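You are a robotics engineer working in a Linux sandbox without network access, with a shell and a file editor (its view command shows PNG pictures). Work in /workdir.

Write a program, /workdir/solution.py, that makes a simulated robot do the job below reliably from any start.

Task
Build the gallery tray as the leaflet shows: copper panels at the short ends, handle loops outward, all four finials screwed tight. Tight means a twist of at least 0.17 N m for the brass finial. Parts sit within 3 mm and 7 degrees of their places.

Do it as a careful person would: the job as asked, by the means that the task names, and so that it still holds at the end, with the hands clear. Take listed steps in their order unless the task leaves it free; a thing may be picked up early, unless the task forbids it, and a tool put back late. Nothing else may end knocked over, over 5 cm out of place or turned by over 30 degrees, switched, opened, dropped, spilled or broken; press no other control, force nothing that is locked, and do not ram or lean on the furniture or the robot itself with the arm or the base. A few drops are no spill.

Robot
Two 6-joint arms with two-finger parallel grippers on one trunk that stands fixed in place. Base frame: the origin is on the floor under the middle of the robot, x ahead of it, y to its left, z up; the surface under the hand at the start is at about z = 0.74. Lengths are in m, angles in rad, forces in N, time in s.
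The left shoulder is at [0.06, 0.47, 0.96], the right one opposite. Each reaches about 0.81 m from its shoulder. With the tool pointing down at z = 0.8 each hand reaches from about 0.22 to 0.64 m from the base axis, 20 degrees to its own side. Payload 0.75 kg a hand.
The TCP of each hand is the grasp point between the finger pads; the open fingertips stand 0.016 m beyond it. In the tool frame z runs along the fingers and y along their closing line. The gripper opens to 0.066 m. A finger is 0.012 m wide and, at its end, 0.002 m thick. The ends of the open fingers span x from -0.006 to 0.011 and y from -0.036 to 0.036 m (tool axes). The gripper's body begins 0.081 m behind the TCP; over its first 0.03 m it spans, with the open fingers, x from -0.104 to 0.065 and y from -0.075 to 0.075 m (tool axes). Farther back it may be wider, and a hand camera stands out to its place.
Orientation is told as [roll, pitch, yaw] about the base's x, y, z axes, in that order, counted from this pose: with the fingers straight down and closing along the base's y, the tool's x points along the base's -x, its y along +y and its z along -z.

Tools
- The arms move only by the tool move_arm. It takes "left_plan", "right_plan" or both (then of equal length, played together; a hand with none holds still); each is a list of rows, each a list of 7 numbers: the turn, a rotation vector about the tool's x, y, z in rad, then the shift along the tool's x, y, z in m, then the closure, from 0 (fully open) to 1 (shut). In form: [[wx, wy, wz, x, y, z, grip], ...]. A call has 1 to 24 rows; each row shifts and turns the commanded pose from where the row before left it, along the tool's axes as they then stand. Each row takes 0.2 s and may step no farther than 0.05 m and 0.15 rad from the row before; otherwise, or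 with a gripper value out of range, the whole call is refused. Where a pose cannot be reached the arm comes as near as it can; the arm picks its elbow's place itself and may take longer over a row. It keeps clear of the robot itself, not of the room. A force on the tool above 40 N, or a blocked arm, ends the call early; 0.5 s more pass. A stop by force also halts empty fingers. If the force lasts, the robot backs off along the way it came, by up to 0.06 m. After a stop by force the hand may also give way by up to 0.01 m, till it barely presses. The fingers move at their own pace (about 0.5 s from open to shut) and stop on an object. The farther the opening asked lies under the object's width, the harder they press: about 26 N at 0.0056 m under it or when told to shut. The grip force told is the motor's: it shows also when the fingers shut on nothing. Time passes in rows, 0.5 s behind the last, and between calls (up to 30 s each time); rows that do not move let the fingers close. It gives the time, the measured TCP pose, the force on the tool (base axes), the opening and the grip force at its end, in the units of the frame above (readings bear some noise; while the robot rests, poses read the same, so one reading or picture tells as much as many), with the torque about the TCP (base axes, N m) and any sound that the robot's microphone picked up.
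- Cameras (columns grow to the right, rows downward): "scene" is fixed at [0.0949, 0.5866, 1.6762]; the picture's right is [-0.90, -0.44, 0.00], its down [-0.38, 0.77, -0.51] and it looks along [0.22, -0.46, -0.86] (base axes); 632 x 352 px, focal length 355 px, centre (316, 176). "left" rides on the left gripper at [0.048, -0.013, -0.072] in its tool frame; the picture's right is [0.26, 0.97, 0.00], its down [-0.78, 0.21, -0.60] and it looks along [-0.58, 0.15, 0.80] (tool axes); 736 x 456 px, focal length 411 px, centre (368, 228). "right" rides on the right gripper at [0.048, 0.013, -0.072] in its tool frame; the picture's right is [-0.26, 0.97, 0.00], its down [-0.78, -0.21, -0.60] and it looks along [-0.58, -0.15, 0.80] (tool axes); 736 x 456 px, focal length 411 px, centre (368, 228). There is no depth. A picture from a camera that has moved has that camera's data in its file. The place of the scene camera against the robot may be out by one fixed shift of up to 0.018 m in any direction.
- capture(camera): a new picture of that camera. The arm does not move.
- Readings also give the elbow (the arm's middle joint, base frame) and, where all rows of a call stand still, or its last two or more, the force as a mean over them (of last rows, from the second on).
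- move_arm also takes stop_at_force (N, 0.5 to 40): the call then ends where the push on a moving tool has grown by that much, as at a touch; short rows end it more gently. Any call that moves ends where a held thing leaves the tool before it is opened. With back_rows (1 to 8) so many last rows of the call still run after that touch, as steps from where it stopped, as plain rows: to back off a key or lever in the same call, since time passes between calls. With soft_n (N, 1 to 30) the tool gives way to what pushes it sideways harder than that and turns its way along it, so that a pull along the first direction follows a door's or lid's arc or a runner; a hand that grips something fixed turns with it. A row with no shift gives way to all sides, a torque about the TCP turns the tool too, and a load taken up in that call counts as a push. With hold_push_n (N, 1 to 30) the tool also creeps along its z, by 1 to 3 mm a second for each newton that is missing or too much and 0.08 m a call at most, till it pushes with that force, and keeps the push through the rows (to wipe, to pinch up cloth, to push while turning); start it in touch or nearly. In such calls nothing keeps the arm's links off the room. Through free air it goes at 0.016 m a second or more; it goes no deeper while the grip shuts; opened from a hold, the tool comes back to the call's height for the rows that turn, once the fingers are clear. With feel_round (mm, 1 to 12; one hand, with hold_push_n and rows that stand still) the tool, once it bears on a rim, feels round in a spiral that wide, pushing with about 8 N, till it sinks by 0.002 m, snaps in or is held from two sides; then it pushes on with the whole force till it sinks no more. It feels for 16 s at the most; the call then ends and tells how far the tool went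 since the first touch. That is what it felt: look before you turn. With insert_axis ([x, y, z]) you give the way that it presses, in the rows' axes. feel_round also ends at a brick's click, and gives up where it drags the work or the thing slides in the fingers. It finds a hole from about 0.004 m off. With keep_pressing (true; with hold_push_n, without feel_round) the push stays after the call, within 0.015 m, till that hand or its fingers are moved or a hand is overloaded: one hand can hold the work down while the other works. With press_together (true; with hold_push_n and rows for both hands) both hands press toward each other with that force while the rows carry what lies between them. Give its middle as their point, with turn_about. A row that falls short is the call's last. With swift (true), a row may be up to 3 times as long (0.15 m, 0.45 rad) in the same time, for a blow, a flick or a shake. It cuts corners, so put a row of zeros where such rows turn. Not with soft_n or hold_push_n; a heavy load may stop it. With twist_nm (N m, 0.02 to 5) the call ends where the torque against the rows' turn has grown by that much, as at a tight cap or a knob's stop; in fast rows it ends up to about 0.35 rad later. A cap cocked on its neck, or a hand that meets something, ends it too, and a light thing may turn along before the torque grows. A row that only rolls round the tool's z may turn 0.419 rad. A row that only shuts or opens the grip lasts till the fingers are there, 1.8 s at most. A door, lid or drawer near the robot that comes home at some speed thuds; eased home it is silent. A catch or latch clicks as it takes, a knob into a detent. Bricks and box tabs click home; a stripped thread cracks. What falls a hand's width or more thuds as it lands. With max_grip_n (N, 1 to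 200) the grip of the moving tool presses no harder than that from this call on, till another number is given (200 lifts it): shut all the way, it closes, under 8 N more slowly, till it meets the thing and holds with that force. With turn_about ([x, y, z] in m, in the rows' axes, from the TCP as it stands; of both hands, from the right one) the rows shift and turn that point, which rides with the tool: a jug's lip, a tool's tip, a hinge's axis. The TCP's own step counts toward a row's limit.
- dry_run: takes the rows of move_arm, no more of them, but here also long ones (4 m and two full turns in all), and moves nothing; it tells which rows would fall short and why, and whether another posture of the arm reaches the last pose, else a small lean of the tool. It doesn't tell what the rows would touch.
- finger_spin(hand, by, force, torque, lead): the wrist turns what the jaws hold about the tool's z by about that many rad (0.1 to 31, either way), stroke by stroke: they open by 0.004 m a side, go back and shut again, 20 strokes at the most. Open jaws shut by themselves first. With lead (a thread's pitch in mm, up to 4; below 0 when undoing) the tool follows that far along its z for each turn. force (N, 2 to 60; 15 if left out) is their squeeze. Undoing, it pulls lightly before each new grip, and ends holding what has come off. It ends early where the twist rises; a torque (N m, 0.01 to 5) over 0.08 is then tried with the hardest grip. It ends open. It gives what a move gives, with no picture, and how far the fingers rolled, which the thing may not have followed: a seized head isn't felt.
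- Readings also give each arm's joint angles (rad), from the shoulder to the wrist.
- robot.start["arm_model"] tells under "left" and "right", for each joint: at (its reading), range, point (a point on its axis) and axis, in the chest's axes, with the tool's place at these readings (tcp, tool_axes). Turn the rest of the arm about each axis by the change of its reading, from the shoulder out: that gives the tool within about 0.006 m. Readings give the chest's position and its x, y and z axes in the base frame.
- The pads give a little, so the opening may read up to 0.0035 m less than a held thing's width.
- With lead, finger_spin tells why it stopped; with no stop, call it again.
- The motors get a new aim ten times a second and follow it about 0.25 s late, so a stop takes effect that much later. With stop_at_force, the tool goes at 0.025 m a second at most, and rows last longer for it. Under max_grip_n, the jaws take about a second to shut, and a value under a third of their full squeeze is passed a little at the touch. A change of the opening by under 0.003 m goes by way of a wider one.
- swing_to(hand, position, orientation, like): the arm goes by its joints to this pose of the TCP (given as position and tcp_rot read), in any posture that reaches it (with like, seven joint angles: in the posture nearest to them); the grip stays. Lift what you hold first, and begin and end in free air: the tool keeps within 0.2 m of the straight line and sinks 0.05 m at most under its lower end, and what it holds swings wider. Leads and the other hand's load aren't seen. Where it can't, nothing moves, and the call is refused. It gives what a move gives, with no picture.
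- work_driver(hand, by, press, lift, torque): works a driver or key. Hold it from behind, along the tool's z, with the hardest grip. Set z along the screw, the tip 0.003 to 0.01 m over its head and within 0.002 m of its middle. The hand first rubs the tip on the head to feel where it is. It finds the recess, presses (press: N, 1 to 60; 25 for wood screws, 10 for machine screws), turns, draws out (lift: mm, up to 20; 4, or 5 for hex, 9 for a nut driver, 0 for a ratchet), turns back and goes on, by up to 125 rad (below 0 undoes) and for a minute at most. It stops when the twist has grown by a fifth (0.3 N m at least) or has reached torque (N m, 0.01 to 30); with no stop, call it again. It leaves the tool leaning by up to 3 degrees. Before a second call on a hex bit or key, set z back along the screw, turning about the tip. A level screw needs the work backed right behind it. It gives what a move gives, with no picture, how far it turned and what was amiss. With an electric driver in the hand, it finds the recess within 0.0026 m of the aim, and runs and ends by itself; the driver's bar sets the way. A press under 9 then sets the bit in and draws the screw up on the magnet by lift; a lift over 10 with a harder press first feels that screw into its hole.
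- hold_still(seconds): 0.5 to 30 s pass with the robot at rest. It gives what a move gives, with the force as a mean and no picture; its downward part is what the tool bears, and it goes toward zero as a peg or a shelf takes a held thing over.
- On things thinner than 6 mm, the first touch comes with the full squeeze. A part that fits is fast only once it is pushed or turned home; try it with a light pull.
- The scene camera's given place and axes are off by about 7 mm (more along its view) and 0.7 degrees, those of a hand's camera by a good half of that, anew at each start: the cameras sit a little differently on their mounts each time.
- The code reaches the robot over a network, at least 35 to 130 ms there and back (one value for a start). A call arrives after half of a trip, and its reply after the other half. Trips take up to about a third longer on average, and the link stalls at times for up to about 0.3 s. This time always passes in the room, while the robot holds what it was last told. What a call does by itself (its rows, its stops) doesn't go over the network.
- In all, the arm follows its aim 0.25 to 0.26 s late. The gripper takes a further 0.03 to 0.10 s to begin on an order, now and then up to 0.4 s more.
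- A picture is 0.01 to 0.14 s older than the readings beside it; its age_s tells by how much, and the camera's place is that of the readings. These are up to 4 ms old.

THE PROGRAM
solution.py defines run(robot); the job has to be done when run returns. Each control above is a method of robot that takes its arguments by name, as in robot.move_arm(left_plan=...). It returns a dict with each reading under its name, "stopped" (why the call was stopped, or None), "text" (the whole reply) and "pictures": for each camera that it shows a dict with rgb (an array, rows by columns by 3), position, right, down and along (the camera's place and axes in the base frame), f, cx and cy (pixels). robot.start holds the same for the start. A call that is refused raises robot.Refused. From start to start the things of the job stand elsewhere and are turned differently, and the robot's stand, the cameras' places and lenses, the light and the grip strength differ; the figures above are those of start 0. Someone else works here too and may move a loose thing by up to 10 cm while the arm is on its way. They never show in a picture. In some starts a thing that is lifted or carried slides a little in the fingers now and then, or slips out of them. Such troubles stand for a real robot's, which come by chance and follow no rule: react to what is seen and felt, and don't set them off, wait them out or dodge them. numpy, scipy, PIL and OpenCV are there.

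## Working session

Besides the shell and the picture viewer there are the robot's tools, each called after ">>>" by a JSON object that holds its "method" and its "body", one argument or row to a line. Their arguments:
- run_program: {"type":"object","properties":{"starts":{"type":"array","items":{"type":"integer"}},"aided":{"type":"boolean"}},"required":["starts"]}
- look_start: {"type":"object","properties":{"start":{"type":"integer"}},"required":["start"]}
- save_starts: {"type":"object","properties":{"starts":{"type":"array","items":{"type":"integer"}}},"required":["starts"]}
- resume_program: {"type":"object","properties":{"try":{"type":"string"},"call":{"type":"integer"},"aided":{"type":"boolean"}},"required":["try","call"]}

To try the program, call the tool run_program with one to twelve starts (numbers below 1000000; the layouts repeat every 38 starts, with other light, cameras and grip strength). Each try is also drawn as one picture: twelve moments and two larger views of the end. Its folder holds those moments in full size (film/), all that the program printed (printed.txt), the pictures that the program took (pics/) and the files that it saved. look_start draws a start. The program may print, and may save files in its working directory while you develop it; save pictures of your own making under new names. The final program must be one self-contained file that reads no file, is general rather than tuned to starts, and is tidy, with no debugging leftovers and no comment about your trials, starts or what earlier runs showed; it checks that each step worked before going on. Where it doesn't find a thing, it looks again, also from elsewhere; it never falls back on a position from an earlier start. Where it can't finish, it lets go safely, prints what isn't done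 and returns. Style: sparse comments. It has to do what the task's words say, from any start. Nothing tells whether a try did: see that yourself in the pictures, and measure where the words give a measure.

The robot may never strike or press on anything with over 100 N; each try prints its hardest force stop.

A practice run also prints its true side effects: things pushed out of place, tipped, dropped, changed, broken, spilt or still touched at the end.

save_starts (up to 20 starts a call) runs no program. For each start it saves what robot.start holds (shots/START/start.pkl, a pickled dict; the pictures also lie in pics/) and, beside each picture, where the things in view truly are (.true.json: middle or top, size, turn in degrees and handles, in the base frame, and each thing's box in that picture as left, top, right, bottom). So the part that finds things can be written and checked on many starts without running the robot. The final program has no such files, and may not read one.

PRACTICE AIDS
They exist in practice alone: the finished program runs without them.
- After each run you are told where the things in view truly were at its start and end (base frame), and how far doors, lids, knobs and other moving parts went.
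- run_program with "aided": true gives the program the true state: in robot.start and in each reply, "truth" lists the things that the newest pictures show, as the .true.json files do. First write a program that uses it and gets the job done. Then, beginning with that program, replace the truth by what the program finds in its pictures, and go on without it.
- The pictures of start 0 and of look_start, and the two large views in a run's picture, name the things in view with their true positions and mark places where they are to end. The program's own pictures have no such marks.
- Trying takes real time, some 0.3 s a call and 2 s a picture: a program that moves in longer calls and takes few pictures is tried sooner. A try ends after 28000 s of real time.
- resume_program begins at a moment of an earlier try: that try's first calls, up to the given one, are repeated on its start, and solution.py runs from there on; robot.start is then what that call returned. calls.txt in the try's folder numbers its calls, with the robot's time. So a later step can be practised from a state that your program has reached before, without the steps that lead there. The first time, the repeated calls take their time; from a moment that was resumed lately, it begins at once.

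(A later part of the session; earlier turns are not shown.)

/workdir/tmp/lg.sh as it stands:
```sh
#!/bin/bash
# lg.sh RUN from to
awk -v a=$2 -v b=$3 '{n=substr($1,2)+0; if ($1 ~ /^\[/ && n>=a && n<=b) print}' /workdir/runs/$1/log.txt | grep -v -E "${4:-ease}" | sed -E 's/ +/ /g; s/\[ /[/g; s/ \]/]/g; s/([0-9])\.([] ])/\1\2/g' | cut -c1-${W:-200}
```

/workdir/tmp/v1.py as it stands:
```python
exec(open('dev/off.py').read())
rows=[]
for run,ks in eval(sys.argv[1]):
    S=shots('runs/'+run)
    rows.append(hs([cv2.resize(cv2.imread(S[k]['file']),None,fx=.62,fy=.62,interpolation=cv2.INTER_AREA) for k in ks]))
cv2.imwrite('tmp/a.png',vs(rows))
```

```bash
cd /workdir && cat src/70_handle.py
```

```text
# ---------------------------------------------------------------- handling the parts

PITCH = 0.001
TIGHT = 0.27
# Each try at a seat: how widely the load sways, and how far it is set off along its length.
TRIES = [(1, 0), (1.3, 0), (1.3, 0.0015), (1.3, -0.0015), (2, 0), (1.5, 0.003), (1.5, -0.003), (2.5, 0)]
# How high over its seat a part has to find a stud, a shoulder or a groove.
ENTRIES = {POST: [0.065, 0.038], BRASS: [0.04], COPPER: [0.04], RAIL: [0.025, 0.0075], HANDLE: [0.016, 0.009],
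           FINIAL: [0.012]}


class Handler(Observer):
    def take(self, move):
        arm, part, grasp = move.arm, move.part, move.grasp
        part.pose = part.pose @ move.turn

        def at(height=0):
            T = part.pose @ grasp.pose
            up = Z - T[2, 1] * T[:3, 1]
            return shift(*height * up / up[2]) @ T

        over = part.shape.heights(part.pose)[1] + 0.022 - at()[2, 3]
        for _ in range(2):
            if part.slot is None:
                self.check_part(part, arm, at(), (part.middle + at()[:3, 3]) / 2)
            if not arm.reaches(at(), -0.003):
                raise Failed(f"the {part.shape.name} has to be taken another way")
            self.rise(arm)
            arm.spread(max(grasp.opening, 0.036))
            with arm.attempt(at()):
                self.travel(arm, hover(at(over)))
                arm.get_in_step()
                arm.ease(at(over + 0.015), 0.02)
                arm.ease(at(over + 0.006))
            if part.slot is not None or self.see_part(arm.look(), part, 0.002):
                break
        with arm.attempt(at()):
            arm.spread(grasp.opening)
            arm.ease(at(over))
            arm.move(at(-0.003 if grasp.leeway and part.shape in PANELS else 0), 0.006)
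            log('    at grasp', untwist(inv(at()) @ arm.tcp) * 1e3, arm.force)
            if (arm.tcp - at())[2, 3] > 0.002:
                arm.move(at(-min(0.004, (arm.tcp - at())[2, 3])))
            if (arm.tcp - at())[2, 3] > 0.005:
                raise Failed(f"the fingers do not get down to the {part.shape.name}")
            arm.seize(part, grasp, part.pose)
        for leaning in self.scene.neighbours(part, part.pose, 0.003):
            self.scene.lose(leaning)
        if part.shape in PANELS and abs(part.pose[2, 2]) > 0.98:
            self.see_taken_panel(arm.look())

    def offer(self, giver, taker, grasp):
        """Holds a part out to the other hand; returns the pose in which that is to get it."""
        for _ in range(3):
            T, turn = meeting(giver, taker, grasp, self.scene.boxes(giver.part))
            self.travel(giver, T)
            giver.check_grip()
            before = giver.hold
            self.see_load(giver.look())
            if angle(before, giver.hold) < 0.1:
                break
        return giver.tcp @ giver.hold @ turn

    def hand_over(self, giver, move):
        """Passes a panel that is held by its edges, or a handle that is held from below, to the other hand."""
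        taker, part, grasp = move.arm, move.part, move.grasp
        try:
            T = self.offer(giver, taker, grasp)
            taker.spread(grasp.width + 0.027)
            boxes = PLATFORM + self.scene.boxes(part) + part.shape.solid(T)
            taker.follow(clear_way(taker, taker.tcp, T @ shift(z=0.1) @ grasp.pose, boxes))
            taker.get_in_step()
            for height in 0.05, 0.04, 0.03:
                taker.ease(T @ shift(z=height) @ grasp.pose, 0.02)
            if part.shape is HANDLE:
                T = self.see_offered(taker.look(), part.shape, T)
            taker.move(T @ grasp.pose, 0.006)
            taker.seize(part, grasp, T)
        except Failed:
            giver.setbacks.append(part.pose @ giver.grasp.pose)
            self.withdraw(taker)
            self.put_back(giver)
            raise
        part.pose = move.place()
        self.withdraw(giver)

    def withdraw(self, arm):
        self.busy, arm.part = arm, None
        arm.fingers(0.05)
        arm.move(arm.true_pose(arm.goal) @ shift(z=-0.08), 0.01)

    def put_back(self, arm):
        self.give(arm, self.scene.anchored(arm.part.pose))

    def carry(self, arm, to, on_tray):
        """Brings the held part over the pose to, by way of a pose that shows the tray; tells whether it is there."""
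        scene = self.scene
        T = to @ inv(arm.hold)
        T = hover(T, T[2, 3] - arm.part.shape.heights(to)[0])
        self.rise(arm)
        arm.check_grip()
        boxes = scene.boxes(arm.part)

        def worth(P):
            view = View(arm, arm.motors(P))
            edges = facing(view, scene.tray, TRAY.edges[::3], boxes + arm.part.shape.solid(P @ arm.hold))
            across = 1 - edges[view.shows(apply(scene.tray, edges[:, :3])), 3:5] ** 2
            return min(across.sum(0).min(), 30) - 50 * apart(P, T)

        drawn_back = [shift(*rot_z(yaw_of(T)) @ X * d) @ T for d in (-0.04, 0.04, 0.08, 0.12, 0.16, 0.2, 0.25)]
        self.travel(arm, max([T] + [P for P in drawn_back if on_tray and free_cost(arm, P, boxes) < np.inf], key=worth))
        arm.check_grip()
        pic = arm.look()
        self.see_load(pic)
        return self.see_tray(pic, to)

    def height_over(self, arm, to):
        middle = arm.part.shape.middle
        return (apply(arm.tcp @ arm.hold, middle) - apply(to, middle))[2]

    def thread(self, arm, place, entry, sway):
        """Lowers the load past an opening while the wrist sways it round; tells whether it went in."""
        T, end = place() @ inv(arm.hold), max(entry - 0.009, -0.002)
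        poses, size = [], np.array([1 / HAND, 1 / HAND, 0.5 / max(0.02, arm.part.shape.half[0])]) * sway
        for k, height in enumerate(np.linspace(entry + 0.002, entry - 0.004, 14)):
            turn = rot(size * [np.cos(1.1 * k), np.sin(1.1 * k), np.sin(0.7 * k)])
            poses.append(shift(z=height) @ T @ shift(z=-HAND) @ pose(turn) @ shift(z=HAND))
        arm.follow(arm.line(poses[0], 0.004) + poses[1:] + arm.line(shift(z=end) @ T, 0.002, poses[-1]))
        height = self.height_over(arm, place())
        log('    thread', entry * 1e3, (height - entry) * 1e3, (arm.tcp - T)[:2, 3] * 1e3, arm.force)
        return height < entry - (0.0028 if arm.part.shape is FINIAL else 0.0045) and norm((arm.tcp - T)[:2, 3]) < 0.006

    def enter(self, arm, place, entries, sway):
        """Lines the load up with its seat and lowers it there; where it catches, it is lifted out again."""
        def goal(height):
            return shift(z=height) @ place() @ inv(arm.hold)

        def sinks():
            for entry in entries:
                if not self.thread(arm, place, entry, sway):
                    return False
            if arm.part.shape is FINIAL:
                return True
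            lag = 0.004 if arm.part.shape in PANELS else 0.007
            home = 0.0035 if arm.part.shape in (RAIL, HANDLE) else 0.008
            for height in [*np.arange(entry - 0.016, 0.004, -0.013), -0.002]:
                arm.move(goal(height), 0.004)
                log('    sink', height * 1e3, self.height_over(arm, place()) * 1e3, (arm.tcp - goal(0))[:2, 3] * 1e3, arm.force)
                if self.height_over(arm, place()) > (home if height < 0 else height + lag):
                    return False
            return True

        arm.ease(goal(entries[0] + 0.018))
        arm.ease(goal(entries[0] + 0.012))
        arm.check_grip()
        pic = arm.look()
        self.see_load(pic)
        if not arm.reaches(goal(entries[0]), -0.008):
            raise Failed(f"the {arm.part.shape.name} has to be brought another way")
        if self.see_tray(pic, goal(0)) is False and self.scene.over_tray(place()[:3, 3]):
            self.line_up(arm, place)
            return False
        if self.height_over(arm, place()) < entries[0] + 0.008:
            arm.move(goal(entries[0] + 0.018))
        arm.ease(goal(entries[0] + 0.006))
        if sinks():
            return True
        arm.move(goal(entries[0] + 0.028), 0.008)
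        return False

    def line_up(self, arm, place):
        on_tray = self.scene.over_tray(place()[:3, 3])
        if not self.carry(arm, place(), on_tray) and on_tray:
            self.find_tray(arm)
        T = place() @ inv(arm.hold)
        T = hover(T, T[2, 3] - arm.part.shape.heights(place())[0])
        if apart(T, arm.tcp) > 0.01:
            self.travel(arm, T)

    def give(self, arm, place, slot=None):
        part, shape, target = arm.part, arm.part.shape, place()
        with arm.attempt(target @ arm.grasp.pose):
            self.line_up(arm, place)
            in_groove = shape in PANELS and abs(target[2, 2]) > 0.98 and shape.heights(target)[0] > TABLE + 0.005
            if slot is not None or in_groove:
                entries = [0.0475, 0.038] if shape is POST and not slot[0, 3] else ENTRIES[shape]
                self.insert(arm, place, entries if self.scene.over_tray(target[:3, 3]) else [0.01])
            else:
                arm.move(shift(z=-0.001) @ place() @ inv(arm.hold), 0.006)
        log('    seated', self.height_over(arm, place()) * 1e3, (arm.tcp @ arm.hold - place())[:2, 3] * 1e3, arm.force)
        arm.check_grip()
        if shape is FINIAL and slot is not None:
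            part.tight = self.screw(arm, slot, 0.0068)
        part.pose = place()
        arm.release()
        if slot is not None:
            self.check_seat(part, arm, slot)

    def insert(self, arm, place, entries):
        shape = arm.part.shape
        play = 0.0013 if shape in (POST, RAIL) else 0.001
        for sway, aside in TRIES:
            if self.enter(arm, lambda: place() @ shift(aside), entries, sway * play):
                return
            if aside < 0:
                self.line_up(arm, place)
        raise Failed(f"the {shape.name} does not go in")

    def check_seat(self, part, arm, slot):
        scene, part.slot = self.scene, None
        try:
            self.check_part(part, arm, arm.tcp, 0.8 * part.middle + 0.2 * scene.tray[:3, 3], 0.23, 0.002)
            if norm(part.middle - apply(scene.tray @ slot, part.shape.middle)) > 0.004:
                raise Failed(f"the {part.shape.name} does not sit in its place")
        except Failed:
            scene.lose(part)
            raise
        part.pose, part.slot = scene.tray @ slot, slot

    def pull_tray(self, step):
        """Slides the tray by a part that sits on its middle line; tells whether there was one to hold."""
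        scene, options = self.scene, [(np.inf, None)]
        for part in scene.riders():
            lever = (part.middle - scene.tray[:3, 3]) * [1, 1, 0]
            if part.slot is not None and norm(np.cross(lever, step)) < 0.01 * norm(step):
                planner = Planner(scene, self.arms, part.shape)
                move = planner.move(part, planner.source(part), [planner.place(shift(*step) @ part.pose, [])])
                options.append((move.cost + DETOUR * (lever @ step < 0), move))
        _, move = min(options, key=first)
        if not move:
            return False
        arm = move.arm
        log('PULL', step * 1e3, move.part.shape.name, move.cost, arm.name)
        self.find_tray(arm)
        self.take(move)
        before = arm.tcp
        try:
            arm.drag(step)
        finally:
            turn = yaw_of(arm.tcp @ inv(before))
            scene.move_tray(flat(*arm.tcp[:2, 3], 0, turn) @ shift(*-before[:2, 3]) @ scene.tray)
            arm.release()
        log('    pulled', (arm.tcp - before)[:3, 3] * 1e3, yaw_of(arm.tcp @ inv(before)) * 1e3)
        self.find_tray(arm)
        return True

    def slide(self, move):
        """Slides a part with the tips of the shut fingers."""
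        _, part, arm, touch, step = move

        def at(height=0):
            return shift(z=height) @ part.pose @ touch

        self.check_part(part, arm, at(), part.middle, 0.2 + 0.7 * part.shape.half[0])
        arm.spread(0)
        with arm.attempt(at()):
            self.travel(arm, hover(at(0.02)))
            arm.get_in_step()
            for height in 0.032, 0.023, 0.015:
                arm.ease(at(height), 0.02)
            arm.move(at(), 0.003)
            before = arm.tcp
            log('    pressed', (arm.tcp - at())[:3, 3] * 1e3, arm.force)
            arm.move(shift(*step) @ at(), 0.005)
        log('    slid', (arm.tcp - at())[:3, 3] * 1e3, arm.force)
        part.pose = shift(*(arm.tcp - before)[:2, 3]) @ part.pose
        arm.move(shift(z=0.008) @ arm.tcp, 0.002)
        if part.shape is RAIL:
            self.check_part(part, arm, arm.tcp, part.middle, 0.3, 0.012)
        else:
            self.scene.lose(part)

    def regrip(self, arm, slot, height, start):
        """Lets go of a finial, winds the wrist back to start and lines up anew; tells how high the finial stands."""
        arm.fingers(0.036)
        arm.move(shift(z=0.012) @ arm.true_pose(arm.goal))
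        if not arm.in_step:
            arm.get_in_step()
        arm.roll(start - arm.goal[5])
        pic = arm.look()
        self.see_tray(pic, self.scene.tray @ slot)
        T = shift(z=height) @ self.scene.tray @ slot
        fit = refit(pic, T, facing(pic, T, FINIAL.edges, FINIAL.solid(T)), T, np.array([3, 3, 0.01, 0.7, 0.7, 3]) * MM)
        log('    finial', fit.match, fit.x[3:] * 1e3, (height + fit.x[5]) * 1e3)
        if fit.match > 0.3:
            height, T = np.clip(height + fit.x[5] / 2, 0, 0.008), fit.pose
        T = tool([*T[:2, 3], TABLE + FLOOR + slot[2, 3] + height + 0.021], yaw_of(arm.true_pose(arm.goal)) + PI)
        T = T @ shift(-0.0012)
        arm.ease(shift(z=0.005) @ T)
        for _ in range(3):
            arm.ease(T)
            if apart(arm.tcp, T) < 0.002:
                break
        arm.spread(0)
        return height

    def tighten(self, arm):
        """Turns on in small steps with the full grip; tells whether the twist came up."""
        felt = [0]
        while arm.goal[5] < 1.5:
            stopped = arm.roll(0.08 if felt[-1] > 0.13 else 0.15, max_grip_n=200)
            felt.append(arm.twist)
            log('    tighten', arm.q[5], (arm.goal - arm.q)[5] * 1e3, arm.twist, arm.force, arm.gap * 1e3)
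            if stopped or not arm.holds():
                break
            if np.mean(felt[-2:]) > TIGHT:
                return True
        return False

    def screw(self, arm, slot, height):
        """Runs the held finial down its thread in light strokes, then tightens it; tells whether it is tight."""
        down = tight = False
        for stroke in range(18):
            try:
                if stroke or not -0.0005 < arm.hold[0, 3] < 0.0035:
                    height = self.regrip(arm, slot, height, -1 if down else -2.85)
                start = arm.q[5]
                if down:
                    tight, stopped = self.tighten(arm), False
                else:
                    stopped = arm.roll(2.85 - arm.goal[5], twist_nm=0.08, max_grip_n=9)
                    log('    stroke', arm.q[5], arm.twist, arm.force, arm.gap * 1e3, (arm.tcp - self.scene.tray @ slot)[:3, 3] * 1e3)
            except Failed as trouble:
                log('    SCREW TROUBLE', trouble)
                continue
            if tight or not arm.holds():
                break
            height = max(0, height - PITCH * (arm.q[5] - start) / 2 / PI)
            down = not down and height < (0.0025 if stopped else 0.0001)
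        arm.spread(arm.gap + 0.004)
        arm.roll(0, max_grip_n=200)
        return tight

    def fasten(self, part):
        """Screws down a finial that stands on its stud."""
        planner = Planner(self.scene, self.arms, FINIAL)
        seat = planner.place(part.pose, self.scene.boxes(part), part.slot)
        move = planner.move(part, seat, [seat])
        log_move(self, move)
        self.find_tray(move.arm)
        self.take(move)
        part.tight = self.screw(move.arm, part.slot, 0.003)
        move.arm.release()
        self.check_seat(part, move.arm, part.slot)
```

```bash
cd /workdir && cat src/65_see.py src/80_build.py
```

```text
class Observer(Workplace):
    def see_tray(self, pic, near, least=20, play=1):
        """Refits the tray. True: the picture pins it down at the pose near; False: it is elsewhere; None: unclear."""
        scene, arm = self.scene, pic.arm
        boxes = scene.boxes(arm.part) + (arm.part.shape.solid(pic.tcp @ arm.hold) if arm.part else [])
        T = flat(*scene.tray[:2, 3], TABLE + FLOOR, yaw_of(scene.tray))
        edges = facing(pic, scene.tray, TRAY.edges, boxes)
        edges = edges[~pic.at(pic.colours["white"], pic.pixels(apply(T, edges[:, :3])))]
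        fit = refit(pic, T, edges, pose(T[:3, :3], [*near[:2, 3], TABLE + FLOOR]),
                    np.array([1, 1, 15 * play, 2.5 * play, 2.5 * play, 0.5]) * MM)
        log('    tray', fit.count, fit.match, fit.x * 1e3, fit.doubt * 1e3)
        if fit.surplus < least:
            return False if fit.surplus < -15 else None
        scene.move_tray(fit.pose)
        return True if fit.doubt[3:5].max() < 0.0004 else None

    def see_load(self, pic):
        """Refits the held part, which can only have slid or turned between the pads."""
        arm, shape = pic.arm, pic.arm.part.shape
        T, pads = pic.tcp @ arm.hold, pic.tcp @ shift(0.002, 0, 0.01)
        if shape in PANELS and not arm.grasp.leeway:
            starts = [pads @ pose(rot_y(a)) @ inv(pads) @ T for a in np.linspace(-0.48, 0.48, 9)]
            score, found = max([(score - 0.1 * angle(T, S) - 6 * apart(pads, S @ inv(T) @ pads), S)
                                for score, S, _ in (match_flowers(pic, start, 0.06) for start in starts)], key=first)
            seen = score > 0.225
            log('    load', score, untwist(inv(T) @ found) * 1e3)
        else:
            S = pic.tcp @ arm.first_hold
            swing = 400 if arm.grasp.leeway else 60
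            firm, loose = np.array([(10, 18, 15, 2, 0.4, 2), (10, swing, 15, 2.5, 0.4, 2)]) * MM
            kept = Fit({pic: facing(pic, S, shape.edges, shape.solid(S))}, S, pads, firm)
            slid = refit(pic, T, facing(pic, T, shape.edges, shape.solid(T)), pads, loose)
            fit = slid if slid.count > kept.count * (1 + 8 * slid.doubt[1]) + 1 else kept
            found, seen = fit.pose, fit.match > 0.4
            log('    load', kept.count, slid.count, fit.match, untwist(inv(pads) @ found @ inv(S) @ pads) * 1e3, slid.doubt[1] * 1e3)
        if seen:
            arm.hold = inv(pic.tcp) @ found

    def see_taken_panel(self, pic):
        """The camera grazes the panel's face, so the known height has to tell how far off its flowers are."""
        T = pic.tcp @ pic.arm.hold
        score, found, point = match_flowers(pic, T, 0)
        ray = point - pic.camera[:3, 3]
        log('    taken', score, untwist(inv(T) @ found) * 1e3)
        found = shift(*ray * (T - found)[2, 3] / ray[2]) @ found
        if score > 0.2 and apart(T, found) < (0.006 if score > 0.33 else 0.003):
            pic.arm.hold = inv(pic.tcp) @ found

    def see_offered(self, pic, shape, T):
        """The pose of a part that the other hand holds out near T."""
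        fit = refit(pic, T, facing(pic, T, shape.edges, shape.solid(T)), T, np.array([25, 25, 25, 4, 4, 4]) * MM)
        log('    offered', fit.count, fit.match, fit.x * 1e3, fit.doubt * 1e3)
        return fit.pose if fit.surplus > 10 else T

    def see_part(self, pic, part, play):
        fit = locate(pic, part.shape, part.pose, self.scene.boxes(part) + [PLATFORM_LIP], play)
        log('    part', *((fit.count, fit.match, fit.colour, untwist(inv(part.pose) @ fit.pose) * 1e3) if fit else ['none']))
        seen = fit and (fit.match + fit.colour / 2 > 0.8 and fit.colour > 0.3
                        or part.shape is POST and fit.match > 0.55)
        if seen:
            part.pose = fit.pose
        return bool(seen)

    def check_part(self, part, arm, near, point, distance=0.21, play=0.004):
        """Looks for a part where it should be, if need be from a second side."""
        pics = []
        for farther in 0, 0.04:
            pic = self.look_at(point, arm, distance=distance + farther, near=near, avoid=pics)
            if pic:
                if self.scene.over_tray(part.middle):
                    self.see_tray(pic, part.pose)
                if self.see_part(pic, part, play):
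                    return
                pics.append(pic)
        self.scene.lose(part)
        raise Failed(f"a {part.shape.name} is not where it should be")

    def find_tray(self, arm):
        """Looks at the whole tray, wherever it has got to."""
        scene = self.scene
        for aside in (0, 0), (0, 0.07), (0, -0.07), (0.07, 0), (-0.07, 0):
            pic = self.look_at(scene.tray[:3, 3] + [*aside, 0], arm, distance=0.3)
            if pic:
                if self.see_tray(pic, scene.tray, 35):
                    return
                before = scene.tray
                for T in tray_guesses(pic):
                    scene.move_tray(T @ flat(0, 0, 0, PI * (angle(T, before) > PI / 2)))
                    if self.see_tray(pic, T, 70, 2):
                        return
                scene.move_tray(before)
        raise Failed("the tray is not to be seen")

    def look_round(self, point, distance):
        """Pictures of a spot from three sides."""
        pics = []
        for _ in range(3):
            pics += filter(None, [self.look_at(point, distance=distance, size=0.04, avoid=pics)])
        return pics

    def make_out(self, shape, pics):
        """The pose of a missing part that the pictures show, or None. A doubtful one gets a closer look."""
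        fit = self.scene.best_guess(shape, pics)
        if fit and 15 < fit.worth <= 45:
            log('    doubtful', shape.name, fit.worth, apply(fit.pose, shape.middle) * 1e3)
            closer = self.look_round(apply(fit.pose, shape.middle), 0.19 + shape.half[0])
            fit = self.scene.best_guess(shape, pics + closer)
        log('    found' if fit and fit.worth > 45 else '    no', shape.name, *((fit.worth, fit.match, apply(fit.pose, shape.middle) * 1e3, np.abs(fit.pose[2, :3]) * 10) if fit else ()))
        return fit.pose if fit and fit.worth > 45 else None

    def inspect(self, point):
        """Strikes off the parts that have left a spot, and adds the missing ones that are there."""
        scene, point = self.scene, np.r_[point[:2], TABLE + 0.02]
        log('INSPECT', point * 1e3)
        pics = self.look_round(point, 0.36 if scene.missing(RAIL) else 0.26)
        for part in [part for part in scene.loose(*SLOTS) if norm(part.middle - point) < 0.07]:
            upright = abs(part.pose[2, 2]) > 0.99
            if not (upright and any(self.see_part(pic, part, 0.004) for pic in pics)):
                log('    gone', part.shape.name, part.middle * 1e3)
                scene.parts.remove(part)
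        for shape in SLOTS:
            while scene.missing(shape) and (T := self.make_out(shape, pics)) is not None:
                scene.recover(shape, T)

    def seek(self):
        """Looks for the missing parts: where they were last seen, then wherever a sweep over the table suggests one."""
        scene = self.scene
        self.find_tray(self.busy)
        visited = []
        while scene.leads:
            if any(map(scene.missing, SLOTS)):
                self.inspect(scene.leads[-1])
            visited.append(scene.leads.pop())
        points = self.table_points() + RANDOM.uniform(-0.03, 0.03) * Y
        pics = self.sweep(sorted(points, key=lambda p: sum(norm(p - point) for point in visited)))
        while any(map(scene.missing, SLOTS)) and (pic := next(pics, None)):
            for shape in filter(scene.missing, SLOTS):
                fit = scene.best_guess(shape, [pic])
                log('    guess', shape.name, *((fit.worth, apply(fit.pose, shape.middle) * 1e3) if fit else ()))
                if fit and fit.worth > 22:
                    point = apply(fit.pose, shape.middle)
                    if all(norm((point - p)[:2]) > 0.025 for p in visited):
                        visited.append(point)
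                        self.inspect(point)


# ---------------------------------------------------------------- the job

PATIENCE = 40
TROUBLES = Failed, ValueError  # a fit or a plan with nothing to go on raises the latter


class Builder(Handler):
    under_way = None, None

    def shift_tray(self, least_x=0.0, crowded=()):
        """Slides the tray, as little as will do, to where the hands reach its corners upright; tells whether it did.

        It is kept as far out as least_x, and away from the crowded parts.
        """
        scene = self.scene
        boxes = scene.boxes(TRAY, *scene.riders()) + PLATFORM
        outline = apply(scene.tray, slab(147, 84.5, -9, 0, 5)[:, :3])

        def strain(step):
            corners = [tool((scene.tray @ S)[:3, 3] + step + 0.04 * Z) for S in SLOTS[FINIAL]]
            stretch = max(min(arm.stretch(T) for arm in self.arms) for T in corners)
            lacks = [stretch - 0.565, least_x - scene.tray[0, 3] - step[0]]
            lacks += [3 * (0.07 - norm(outline + step - part.middle, axis=1).min()) for part in crowded]
            return np.maximum(lacks, 0).sum() + 0.1 * norm(step)

        def free(a, b):
            return all(scene.on_table(apply(shift(*s) @ scene.tray, TRAY.corners[:8] * 0.8))
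                       and clearance(outline + s, 0, boxes) > min(0.012, norm(s) / 2)
                       for s in [*np.linspace(0, a, 6), *np.linspace(a, a + b, 6)] if s.any())

        ways = [(scene.tray[:3, 1] * y, scene.tray[:3, 0] * x) for x, y, _ in grid(*[range(-120, 121, 15)] * 2, [0])]
        ways.sort(key=lambda way: strain(sum(way)) + 0.008 * sum(step.any() for step in way))
        way = next(way for way in ways if free(*way))
        return strain(np.zeros(3)) > 0.015 and any([step.any() and self.pull_tray(step) for step in way])

    def holder(self):
        """The arm that holds a loose part, if any. A hand that has lost its part opens."""
        for arm in self.arms:
            part = arm.part
            if part and part.slot is None:
                if arm.holds():
                    return arm
                T = arm.tcp @ arm.hold  # a slip is noticed late, so the part lies back along the way
                part.pose = blend(T, part.pose, 0.06 / max(0.12, apart(T, part.pose)))
                self.scene.lose(part)
            if part:
                arm.release()
        return None

    def plan(self, shape, holder):
        scene, (part, slot) = self.scene, self.under_way

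        def aside(other):
            return Planner(scene, self.arms, other.shape, True).move_aside(other)

        if holder and holder.part.shape is not shape:
            return aside(holder.part)
        if shape is FINIAL and not holder:
            self.shift_tray()
        parts, slots = scene.loose(shape), scene.open_slots(shape)
        if part in parts:
            parts, slots = [part], [S for S in slots if S is slot] or slots
        parts = [part for part in parts if scene.over_tray(apply(part.pose, shape.corners)).any()] or parts
        usual, rare = (Planner(scene, self.arms, shape, rare) for rare in (bool(holder), True))
        move, slot = usual.next_move(parts, slots)
        if not holder and move.cost > 3 * DETOUR and self.shift_tray(0.395 * (shape is RAIL)):
            move, slot = usual.next_move(parts, slots)
        if not holder and move.cost == np.inf:
            move, slot = rare.next_move(parts, slots)
            move = min([move, *map(aside, scene.neighbours(move.part, move.part.pose, 0.02))], key=first)
        if not holder and move.cost == np.inf and self.shift_tray(crowded={move.part} - set(scene.riders())):
            move, slot = rare.next_move(parts, slots)
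        if not holder and move.cost == np.inf:
            move = min(map(rare.best_push, parts), key=first)
        self.under_way = move.part, slot
        return move

    def advance(self, shape):
        """Takes one step towards seating a part of this shape."""
        scene, holder = self.scene, self.holder()
        if not holder and (scene.leads or scene.short_of(shape)):
            self.seek()
        elif not holder and shape is FINIAL and scene.slack_finials():
            self.fasten(scene.slack_finials()[0])
        else:
            self.perform(self.plan(shape, holder), holder)

    def perform(self, move, holder):
        log_move(self, move)
        if move.cost == np.inf:
            if holder:
                self.put_back(holder)
            self.scene.lose(move.part)
            raise Failed(f"a {move.part.shape.name} or its place is out of reach")
        if isinstance(move, Slide):
            self.slide(move)
            return
        if not holder:
            self.take(move)
        elif holder is not move.arm:
            self.hand_over(holder, move)
        if not move.grasp.leeway:
            self.give(move.arm, move.place, move.slot)

    def build(self, shape):
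        scene, patience, reason = self.scene, PATIENCE, ""
        while left := scene.work_left(shape):
            if patience <= 0:
                raise Failed(f"a {shape.name} could not be {'found' if scene.missing(shape) else 'fitted'}{reason}")
            patience -= 8 if scene.short_of(shape) and not scene.leads else 1
            try:
                save_state(self)
                self.advance(shape)
            except TROUBLES as trouble:
                log('TROUBLE', trouble, '' if isinstance(trouble, Failed) else 'CRASH ' + __import__('traceback').format_exc())
                reason = f" (last trouble: {trouble})"
            if scene.work_left(shape) < left:
                patience, reason = PATIENCE, ""

    def prepare(self):
        for tries_left in 2, 1, 0:
            try:
                self.survey()
                if any(map(self.scene.missing, SLOTS)):
                    self.seek()
                return
            except TROUBLES:
                log('TROUBLE in the survey')
                if not tries_left:
                    raise

    def clear_hands(self):
        for arm in sorted(self.arms, key=lambda arm: arm is not self.busy):
            with suppress(*TROUBLES):
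                if arm.part and arm.part.slot is None:
                    self.put_back(arm)
            with suppress(*TROUBLES):
                if arm.part:
                    arm.release()
                self.travel(arm, parked(arm))


def run(robot):
    builder = Builder(robot)
    try:
        builder.prepare()
        for shape in SLOTS:
            builder.build(shape)
    except (*TROUBLES, robot.Refused) as trouble:
        left = {shape: builder.scene.work_left(shape) if builder.scene else len(SLOTS[shape]) for shape in SLOTS}
        print(f"Stopped: {trouble}. Not done:", ", ".join(f"{n} x {shape.name}" for shape, n in left.items() if n))
    finally:
        builder.clear_hands()
```

```bash
cd /workdir && bash tmp/lg.sh 036_start1218 0 5000 | grep -E "MOVE|TROUBLE|DEVDROP|found|PULL" | cut -c1-150 | sed -n 1,70p
```

```text
[106 161s p48] MOVE post 0.357 left [553.2 560.5 760] [424.5 160.7 750] t0 x0 w20/36 
[132 230s p53] MOVE post 0.485 left [577.5 227.4 759.9] [548.6 147.8 749.8] t10 x0 w20/36 
[159 267s p58] MOVE post 0.487 left [435.2 433.1 760] [411.2 36.3 749.5] t0 x0 w20/36 
[185 305s p63] MOVE post 2.61 left [308.9 395.3 760] [399 -88.2 750.2] t-30 x0 w20/36 
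[211 346s p68] MOVE post 2.78 left [643.2 338.2 760] [535.6 24.4 750.2] t30 x0 w20/36 
[238 386s p73] MOVE post 4.03 left [312.8 215.9 760] [355 30 740] t0 x0 w20/36 RELAY
[253 410s p76] MOVE post 0.857 right [355 30 760] [523.4 -100 749.9] t10 x0 w20/36 
[282 456s p81] MOVE brass panel 4.92 left [531.2 356.7 771.5] [416.8 98.3 750.4] t0 x0 w3/21 RELAY
[297 477s p84] DEVDROP brass panel [452.9 142.2 878.3]
[297 477s p84] TROUBLE dev drop 
[308 496s p88] found brass panel 414 0.779 [496.9 206.5 747.9] [1 9.9 0.7]
[308 496s p88] MOVE brass panel 6.67 left [496.9 206.5 747.9] [479.7 197.3 749.3] t0 x35 w39/49 EDGE
[319 519s p90] MOVE brass panel 3.97 right [496.2 207.3 748.8] [529.1 -37.9 749.8] t30 x-15 w3/21 
[346 564s p94] MOVE brass panel 1.5 left [552.3 463 771.3] [541.4 86.2 750.2] t20 x-15 w3/21 
[361 584s p97] DEVDROP brass panel [587.6 256.4 887.9]
[361 584s p97] TROUBLE dev drop 
[371 600s p101] found brass panel 398 0.748 [610.2 321 741.5] [0 10 0]
[371 600s p101] MOVE brass panel 0.668 left [515.6 286.2 771.5] [404.5 -25.8 750.1] t20 x0 w3/21 
[397 640s p107] MOVE brass panel 0.105 left [538.4 392.2 771.5] [417 99 750.4] t0 x0 w3/21 
[423 676s p113] PULL [-14.9 1.5 0] post 0.425 left
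[442 698s p115] MOVE copper panel 7.95 left [520.9 322 771.5] [465.4 35.1 750] t10 x-15 w3/21 RELAY
[456 717s p118] DEVDROP copper panel [460 45.4 883.8]
[456 717s p118] TROUBLE dev drop 
[468 739s p122] found copper panel 496 0.782 [503.3 89.8 751.4] [0 10 0]
[468 739s p122] PULL [-14.9 1.9 0] post 0.337 left
[487 766s p124] MOVE brass panel 13.4 left [610.2 321 741.5] [593.8 310.4 741.5] t0 x-20 w39/49 EDGE
[497 780s p126] MOVE brass panel 11.2 right [609.8 321.9 742] [355 60 740] t-10 x30 w3/21 RELAY
[514 815s p128] MOVE brass panel 1.14 left [355 60 759.5] [530.3 91.1 750.2] t20 x-15 w3/21 
[542 855s p134] MOVE copper panel 6.26 left [499 93.1 751.5] [495.5 73.9 751.4] t0 x-35 w39/49 EDGE
[552 869s p136] MOVE copper panel 3.12 right [498.9 92.2 752] [438.8 -84.1 749.8] t0 x15 w3/21 
[596 936s p143] MOVE copper panel 0.095 left [544.6 427.6 771.4] [478.6 162.5 750.2] t0 x0 w3/21 
[623 972s p149] MOVE rail 0.454 left [324.2 -11.1 744.5] [397.5 49.2 790.3] t0 x-20 w22/36 
[647 1006s p154] MOVE rail 7.6 left [645.4 52.9 744.3] SLIDE [2.9 -5 -8.2] [-127.2 -1.2 20.4] [-30 120 0]
[663 1031s p157] TROUBLE a rail is not where it should be 
[673 1051s p161] found rail 95.7 0.624 [626.6 -4.9 744.5] [0 0 10]
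[673 1051s p161] MOVE rail 8.45 left [626.6 -4.9 744.5] SLIDE [2.9 -5 -8.2] [-127.2 -1.2 20.4] [-30 120 0]
[687 1075s p163] MOVE rail 3.7 left [602.1 114 744.6] [520.6 29.3 790.2] t45 x-40 w22/36 
[715 1119s p169] MOVE handle 0.127 right [419.8 -224.3 751.1] [439.1 -83.9 790] t0 x0 w24/36 
[728 1137s p171] DEVDROP handle [424.4 -204.7 804.3]
[728 1137s p171] TROUBLE dev drop 
[741 1162s p175] found handle 221 0.674 [415.8 -231.1 751] [0 0 10]
[741 1162s p175] MOVE handle 0.131 right [415.8 -231.1 751] [438.7 -84 790.4] t0 x0 w24/36 
[760 1193s p179] DEVDROP handle [440.5 -86 821.5]
[760 1193s p179] TROUBLE dev drop 
[773 1218s p183] found handle 100 0.649 [436.1 -102.1 801] [0 0 10]
[773 1218s p183] MOVE handle 4.18 right [443.9 -391.8 751.4] [325 90 740] t-20 x0 w24/36 RELAY
[788 1248s p186] MOVE handle 0.112 left [343.5 87 751] [478.6 162.6 790.2] t0 x0 w24/36 
[814 1291s p191] PULL [-29.6 4.8 -0] rail 0.459 left
[839 1317s p193] MOVE finial 0.52 right [536.3 -227.3 754] [361 -66.6 803.2] t0 x0 w23/37 
[925 1456s p206] MOVE finial 1.38 right [557 -325.7 754] [484.4 -83.3 803.6] t0 x0 w23/37 
[1014 1595s p219] MOVE finial 4.14 right [637.3 -326.3 753.9] [310 90 740] t15 x0 w23/37 RELAY
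[1029 1622s p222] MOVE finial 0.642 left [310 90 754] [518.2 156.3 803.2] t0 x0 w23/37 
[1044 1646s p224] DEVDROP finial [439.8 170.6 865.7]
[1044 1646s p224] TROUBLE dev drop 
[1056 1669s p228] found finial 84.3 0.724 [393.6 135.1 813] [0 0 10]
[1056 1669s p228] MOVE finial 0.958 left [393.6 135.1 813] [395.2 179.5 803] t0 x0 w23/37 
[1141 1807s p241] MOVE finial 4.15 right [598.9 -188.1 753.9] [310 90 740] t15 x0 w23/37 RELAY
[1155 1830s p243] DEVDROP finial [496.2 -39.9 868.7]
[1155 1830s p243] TROUBLE dev drop 
[1167 1851s p247] found finial 171 0.858 [543.5 -99.4 754] [0 0 10]
[1167 1851s p247] MOVE finial 4.2 right [543.5 -99.4 754] [310 90 740] t15 x0 w23/37 RELAY
[1182 1881s p250] MOVE finial 0.626 left [310 90 754] [517.4 156.7 803] t0 x0 w23/37 
```

```bash
cd /workdir && bash tmp/lg.sh 036_start1218 505 545 | cut -c1-200; ls runs/036_start1218 runs/036_start1218/film | head -40
```

```text
[507 797s p127] gap 2.1 [0.1 6.4 3.7 1.3 -1.2 -0.5]
[512 808s p128] load 0.451 [-0 -60 0 3 -0 -1.2]
[512 808s p128] tray 264 0.901 [-0 0.4 -1.3 0.4 0.5 0.3] [0.9 0.9 1 0.1 0.1 0.2]
[513 813s p128] seated 1.95 [0.2 1] [-0.9 -0.6 6.4]
[514 815s p128] MOVE brass panel 1.14 left [355 60 759.5] [530.3 91.1 750.2] t20 x-15 w3/21 
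[518 824s p129] part 116 0.935 0.892 [0 0 -9.1 -0.8 0 -0]
[523 829s p130] part 83 0.965 0.94 [-0 -0 -0.5 -0.8 -0 -0.3]
[525 832s p130] at grasp [0.6 2.8 1.4 0.8 -1.1 1.2] [-0.1 0.2 1]
[526 833s p130] gap 2.1 [-2.7 -0.9 -1.4 -0.7 1 -1.5]
[527 833s p131] taken 0.684 [-0 -0 0 -0.8 0 0.8]
[530 838s p132] load 0.551 [-0 0 0 0.4 0 0.4]
[530 838s p132] tray 187 0.698 [-0.2 -0.1 0.1 -0 -0.1 -0.4] [0.9 0.9 1.2 0.2 0.1 0.2]
[533 841s p133] load 0.451 [-0 0 0 -0.4 0 0]
[533 841s p133] tray 114 0.606 [0 -0.1 -0.6 -0 -0.3 -0.1] [0.9 0.9 1.2 0.3 0.3 0.3]
[535 847s p133] thread 40 -8.55 [-0.8 0.4] [0.7 0.3 -0.3]
[536 848s p133] sink 24 25 [-0.8 0.2] [0.6 0.2 -0.4]
[537 849s p133] sink 11 9.56 [-0.8 0.7] [-0.6 0.8 0.7]
[538 851s p133] sink -2 2.98 [0.1 -0.2] [-2.1 2.2 5.4]
[538 851s p133] seated 2.98 [0.1 -0.5] [-2.1 2.2 5.4]
[542 855s p134] tray 321 0.84 [-0.1 -0.6 1.4 0.3 0.1 0.2] [0.9 0.7 0.7 0.1 0.1 0.2]
[542 855s p134] part 115 0.839 0.945 [0 -0 -1 0.7 1 0.2]
[542 855s p134] MOVE copper panel 6.26 left [499 93.1 751.5] [495.5 73.9 751.4] t0 x-35 w39/49 EDGE
[544 861s p135] tray 322 0.785 [-0.3 0.5 -0.5 -0.4 0.2 -0.3] [0.9 0.7 0.6 0 0 0.1]
[544 861s p135] part 83 0.79 0.935 [0 0.9 -0 0.2 -0.8 -0.6]
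runs/036_start1218:
calls.pkl
calls.txt
film
film.png
log.txt
pics
printed.txt
scene.pkl
shots.pkl
solution.py
state_1014.pkl
state_1029.pkl
state_1044.pkl
state_1056.pkl
state_106.pkl
state_1141.pkl
state_1155.pkl
state_1167.pkl
state_1182.pkl
state_132.pkl
state_159.pkl
state_185.pkl
state_211.pkl
state_238.pkl
state_253.pkl
state_282.pkl
state_297.pkl
state_308.pkl
state_319.pkl
state_346.pkl
state_361.pkl
state_371.pkl
state_397.pkl
state_423.pkl
state_456.pkl
state_468.pkl
state_497.pkl
state_514.pkl
state_542.pkl
```

```bash
cd /workdir && bash tmp/lg.sh 036_start1253 0 5000 | grep -E "MOVE|TROUBLE|DEVDROP|found|PULL" | cut -c1-150 | sed -n 7,40p
```

```text
[211 336s p71] found post 151 0.727 [553.7 328.9 782] [0 0 10]
[211 336s p71] MOVE post 2.55 left [621.1 224.9 760] [422.5 -76.2 750.3] t30 x0 w20/36 
[224 357s p73] DEVDROP post [583.4 161 884.5]
[224 357s p73] TROUBLE dev drop 
[234 371s p77] found post 118 0.643 [614 212.3 760] [0 0 10]
[234 371s p77] MOVE post 2.55 left [614 212.3 760] [422.2 -76.2 750.3] t30 x0 w20/36 
[261 414s p82] MOVE post 3.75 left [553.7 328.9 782] [544.6 51.3 750.1] t-30 x0 w20/36 
[298 480s p91] found copper panel 305 0.833 [552.5 316.3 771.5] [0 0 10]
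[298 480s p91] MOVE post 9.34 left [710 356.6 760] [430 -30 750] t45 x0 w20/28 RELAY
[313 511s p94] MOVE post 1.57 right [430.2 -29.9 769.8] [547.3 -73.5 749.8] t20 x0 w20/36 
[342 557s p99] MOVE brass panel 5.6 left [551.7 279.6 771] [546.1 -11.2 749.7] t45 x-15 w3/21 
[372 604s p106] MOVE brass panel 0.737 left [554.4 351.7 771.5] [543.4 114.2 750] t20 x0 w3/21 
[385 620s p109] DEVDROP brass panel [552.9 351.4 864.1]
[385 620s p109] TROUBLE dev drop 
[396 638s p113] found brass panel 368 0.895 [555 368.6 767.6] [0 9.6 2.8]
[396 638s p113] MOVE brass panel 0.0953 left [556.6 460.3 771.5] [418.5 111.6 750.2] t0 x0 w3/21 
[410 660s p116] DEVDROP brass panel [527.4 276.2 881.8]
[410 660s p116] TROUBLE dev drop 
[421 680s p120] found brass panel 402 0.778 [539 332.7 772.7] [0 8.7 5]
[421 680s p120] found brass panel 357 0.938 [554.7 368.9 767.8] [0 9.6 2.9]
[421 680s p120] MOVE brass panel 2.09 left [556.4 391.5 771.3] [418.6 111.6 750.2] t0 x0 w3/11 
[456 744s p130] found brass panel 402 0.753 [555 375.6 763.5] [0 10 0]
[456 744s p130] found brass panel 353 0.912 [539.1 335.5 767.9] [0 9.7 2.5]
[456 744s p130] MOVE copper panel 10.1 left [553.4 312.2 771.5] [482.1 50.4 750] t20 x0 w3/11 RELAY
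[470 775s p133] DEVDROP copper panel [478.5 48.8 894.4]
[470 775s p133] TROUBLE dev drop 
[482 796s p137] found brass panel 91.5 0.655 [540 -7 768.4] [0 3.7 9.3]
[482 796s p137] found copper panel 438 0.761 [516.4 86.2 751.4] [0 10 0]
[482 796s p137] MOVE brass panel 21.9 left [540 -7 768.4] SLIDE [3.1 -7 -6.4] [-3 1.4 -16.3] [-37.3 14.6 0]
[512 869s p145] found brass panel 45.6 0.514 [538.8 -5.8 769.7] [0.5 3.5 9.4]
[512 869s p145] MOVE brass panel 21.5 right [538.8 -5.8 769.7] SLIDE [3.9 1.6 -9.1] [12.6 0.6 -11.8] [-37 15.3 0]
[553 984s p157] found brass panel 357 0.814 [555 375.3 763.4] [0 10 0.3]
[553 984s p157] found brass panel 358 0.717 [538.9 334.6 763.6] [0 10 0]
[553 984s p157] MOVE brass panel 9.84 left [538.9 334.6 763.6] SLIDE [0 0 -10] [66 14.5 46.3] [36.3 -16.7 0]
```

```bash
cd /workdir && export OMP_NUM_THREADS=1 && python3 tmp/v1.py "[('036_start1218',[133,134,135]),('036_start1218',[137,142,148])]"; bash tmp/lg.sh 036_start1253 0 5000 | grep -E "MOVE|TROUBLE|DEVDROP|found|PULL|seated" | cut -c1-150 | awk -F'[][ ]' '$2>420' | head -60
```

```text
[421 680s p120] found brass panel 402 0.778 [539 332.7 772.7] [0 8.7 5]
[421 680s p120] found brass panel 357 0.938 [554.7 368.9 767.8] [0 9.6 2.9]
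[421 680s p120] MOVE brass panel 2.09 left [556.4 391.5 771.3] [418.6 111.6 750.2] t0 x0 w3/11 
[443 722s p125] seated -2.57 [-0.2 -0.5] [1.3 -0.6 1.1]
[456 744s p130] found brass panel 402 0.753 [555 375.6 763.5] [0 10 0]
[456 744s p130] found brass panel 353 0.912 [539.1 335.5 767.9] [0 9.7 2.5]
[456 744s p130] MOVE copper panel 10.1 left [553.4 312.2 771.5] [482.1 50.4 750] t20 x0 w3/11 RELAY
[470 775s p133] DEVDROP copper panel [478.5 48.8 894.4]
[470 775s p133] TROUBLE dev drop 
[482 796s p137] found brass panel 91.5 0.655 [540 -7 768.4] [0 3.7 9.3]
[482 796s p137] found copper panel 438 0.761 [516.4 86.2 751.4] [0 10 0]
[482 796s p137] MOVE brass panel 21.9 left [540 -7 768.4] SLIDE [3.1 -7 -6.4] [-3 1.4 -16.3] [-37.3 14.6 0]
[512 869s p145] found brass panel 45.6 0.514 [538.8 -5.8 769.7] [0.5 3.5 9.4]
[512 869s p145] MOVE brass panel 21.5 right [538.8 -5.8 769.7] SLIDE [3.9 1.6 -9.1] [12.6 0.6 -11.8] [-37 15.3 0]
[553 984s p157] found brass panel 357 0.814 [555 375.3 763.4] [0 10 0.3]
[553 984s p157] found brass panel 358 0.717 [538.9 334.6 763.6] [0 10 0]
[553 984s p157] MOVE brass panel 9.84 left [538.9 334.6 763.6] SLIDE [0 0 -10] [66 14.5 46.3] [36.3 -16.7 0]
[572 1028s p162] found brass panel 448 0.813 [566.1 323.7 763.5] [0 10 0]
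[572 1028s p162] found brass panel 310 0.813 [555 375.1 763.5] [0 10 0]
[572 1028s p162] MOVE brass panel 5.78 left [566.1 323.7 763.5] [565.7 304.2 763.6] t0 x35 w39/49 EDGE
[582 1052s p164] MOVE brass panel 3.17 right [564.7 323.8 764.4] [420.9 -13.4 750.1] t10 x-15 w3/21 
[605 1091s p167] seated -0.373 [0.7 -0.1] [1.1 0.3 4.3]
[609 1095s p168] MOVE brass panel 12.1 left [555 375.1 763.5] [555.8 394.6 763.6] t0 x35 w39/49 EDGE
[620 1111s p170] MOVE brass panel 9.12 right [554.1 375.4 764.1] [482.1 50.2 749.9] t38 x-15 w3/21 RELAY
[646 1154s p174] seated -0.665 [1.4 1.2] [-1.3 0.1 6.5]
[647 1156s p174] MOVE brass panel 0.659 left [481.9 50 769.1] [543.2 113.7 749.5] t20 x0 w3/21 
[671 1192s p179] seated 1.38 [0.3 -0.8] [-1.4 0.1 5.2]
[675 1196s p180] MOVE copper panel 6.61 left [516.9 86.7 751.6] [517.1 67.2 751.6] t-15 x20 w39/49 EDGE
[685 1210s p182] MOVE copper panel 3.41 right [516.7 86.7 751.8] [485.2 -74.3 749.9] t10 x-30 w3/21 
[709 1251s p185] seated 2.23 [0.5 1.3] [-2.1 -2 3.8]
[713 1256s p186] MOVE copper panel 0.0908 left [556.8 423.8 771.2] [479.5 175.5 750] t0 x0 w3/21 
[736 1288s p191] seated 1 [0.6 -0] [-1.3 0.6 4.1]
[740 1293s p192] MOVE rail 0.468 left [355.9 94.1 744] [419.9 49.2 790.2] t0 x-20 w22/36 
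[760 1321s p196] seated -0.723 [0.7 -0.2] [-0.7 1.2 6.9]
[764 1325s p197] MOVE rail 7.61 left [610.3 45 744.2] SLIDE [3 -3 -9.1] [124.5 -0.5 20.5] [0 120 0]
[778 1347s p199] MOVE rail 3.42 left [614.4 156.8 744.4] [544.3 52.1 790.3] t30 x-40 w22/36 
[792 1365s p201] DEVDROP rail [578.2 135.8 863.7]
[792 1365s p201] TROUBLE dev drop 
[804 1386s p205] found rail 133 0.588 [612.3 157.5 744.4] [0 0 10]
[804 1386s p205] MOVE rail 3.27 left [612.3 157.5 744.4] [544.4 51.8 790.5] t30 x-40 w22/36 
[828 1425s p210] seated -0.652 [-0.1 -0.7] [-1 2.2 4.7]
[832 1429s p211] MOVE handle 0.357 right [410.5 -229.9 751.2] [485 -74.4 789.8] t-10 x0 w24/36 
[848 1451s p214] DEVDROP handle [487 -75.1 865]
[848 1451s p214] TROUBLE dev drop 
[860 1474s p218] found handle 152 0.6 [438.6 -129.6 746.9] [0 1.6 9.9]
[860 1474s p218] MOVE handle 3.29 right [438.6 -129.6 746.9] [440.6 -149.7 754.9] t0 x-15 w23/35 EDGE
[870 1498s p220] MOVE handle 3.11 left [436.8 -130.1 748.4] [479.7 175.3 790.1] t0 x15 w24/36 
[896 1547s p224] seated 0.114 [0.3 -0.5] [-0.3 0.3 7.4]
[900 1551s p225] MOVE handle 0.394 right [477.7 -431.3 751] [484.9 -74.2 790] t-10 x0 w24/36 
[913 1569s p229] TROUBLE a handle is not where it should be 
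[922 1591s p233] found handle 89.5 0.707 [390.7 -431.3 751] [0 0 10]
[922 1591s p233] MOVE handle 0.691 right [390.7 -431.3 751] [484.7 -74.5 790.2] t-10 x0 w24/36 
[935 1616s p235] DEVDROP handle [464.8 -148.8 872.3]
[935 1616s p235] TROUBLE dev drop 
[946 1636s p239] found handle 138 0.597 [480.6 -229.7 751] [0 0 10]
[946 1636s p239] MOVE handle 0.292 right [480.6 -229.7 751] [484.9 -74.6 790.5] t-10 x0 w24/36 
[967 1673s p243] seated 1.64 [0.2 0.9] [-0.6 -1.4 6.9]
[980 1696s p248] found finial 154 0.794 [524.9 -188.4 754] [0 0 10]
[980 1696s p248] PULL [-60 -1.2 0] rail 0.444 left
[1014 1734s p250] PULL [0.9 -45 -0] handle 0.146 right
```

View /workdir/tmp/a.png

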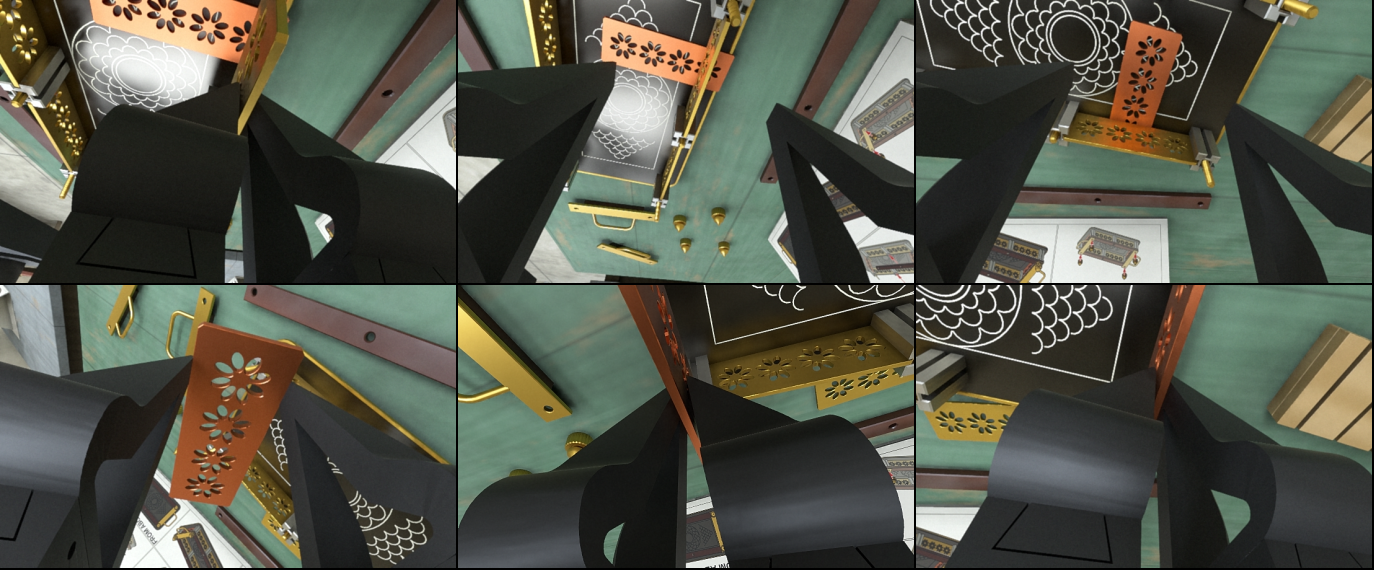

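```bash
cd /workdir && export OMP_NUM_THREADS=1 && bash tmp/lg.sh 036_start1253 421 450 | cut -c1-160; python3 tmp/v1.py "[('036_start1253',[124,125,126]),('036_start1253',[135,136,137]),('036_start1253',[168,180,192])]"
```

```text
[421 680s p120] part 78 0.716 0.945 [-0 -0 -1.7 -0 -0.1 0]
[421 680s p120] part 86 0.694 0.51 [-0 0 0.9 -1.5 1 -0.1]
[421 680s p120] gone brass panel [555 368.6 767.6]
[421 680s p120] found brass panel 402 0.778 [539 332.7 772.7] [0 8.7 5]
[421 680s p120] found brass panel 357 0.938 [554.7 368.9 767.8] [0 9.6 2.9]
[421 680s p120] MOVE brass panel 2.09 left [556.4 391.5 771.3] [418.6 111.6 750.2] t0 x0 w3/11 
[423 696s p121] part 96 0.881 0.955 [0 -0 1.1 -0 0.3 0.1]
[428 701s p122] part 72 0.923 0.935 [0 -0 0.9 -0 -0.2 0.1]
[430 703s p122] at grasp [-0.8 0.6 1.6 -0.1 0.1 -0.4] [1 1.1 1.4]
[431 704s p122] gap 2.2 [-1.3 1.4 -3.8 -0.1 2.2 -0]
[432 704s p123] taken 0.151 [-0 0 0 -0.8 0 -11.2]
[435 710s p124] load 0.345 [0 -0 -0 -0.4 0 -3.6]
[435 710s p124] tray 353 0.838 [0.6 0.3 -0.1 0.2 0.1 0.2] [0.9 0.9 1 0.1 0.1 0.2]
[438 713s p125] load 0.372 [-0 -0 0 0 -0 -0.4]
[438 713s p125] tray 338 0.883 [0.6 -0.1 0.6 -0.2 0.1 0.2] [0.9 0.8 0.8 0.1 0.1 0.1]
[440 718s p125] thread 40 -9.36 [-1 -0.5] [0.2 0.7 0.3]
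[441 719s p125] sink 24 23.5 [-0.5 -0.8] [-0.3 -0.8 1]
[442 721s p125] sink 11 10.5 [-0.6 -0.5] [0.8 -0.1 -0.3]
[443 722s p125] sink -2 -2.57 [-0.3 -0.4] [1.3 -0.6 1.1]
[443 722s p125] seated -2.57 [-0.2 -0.5] [1.3 -0.6 1.1]
[447 726s p126] tray 724 0.851 [1.2 0.1 -0.2 0.3 0.2 0.3] [0.8 0.7 0.5 0.1 0.1 0.1]
[447 726s p126] part 83 0.933 0.94 [0 -0 3.5 0.7 -0.2 0]
[449 728s p127] tray 690 0.823 [0.2 0.7 -0.1 -0.2 -0.2 -0] [0.9 0.8 0.6 0 0.1 0.1]
[449 728s p127] INSPECT [554.7 368.9 760]
```

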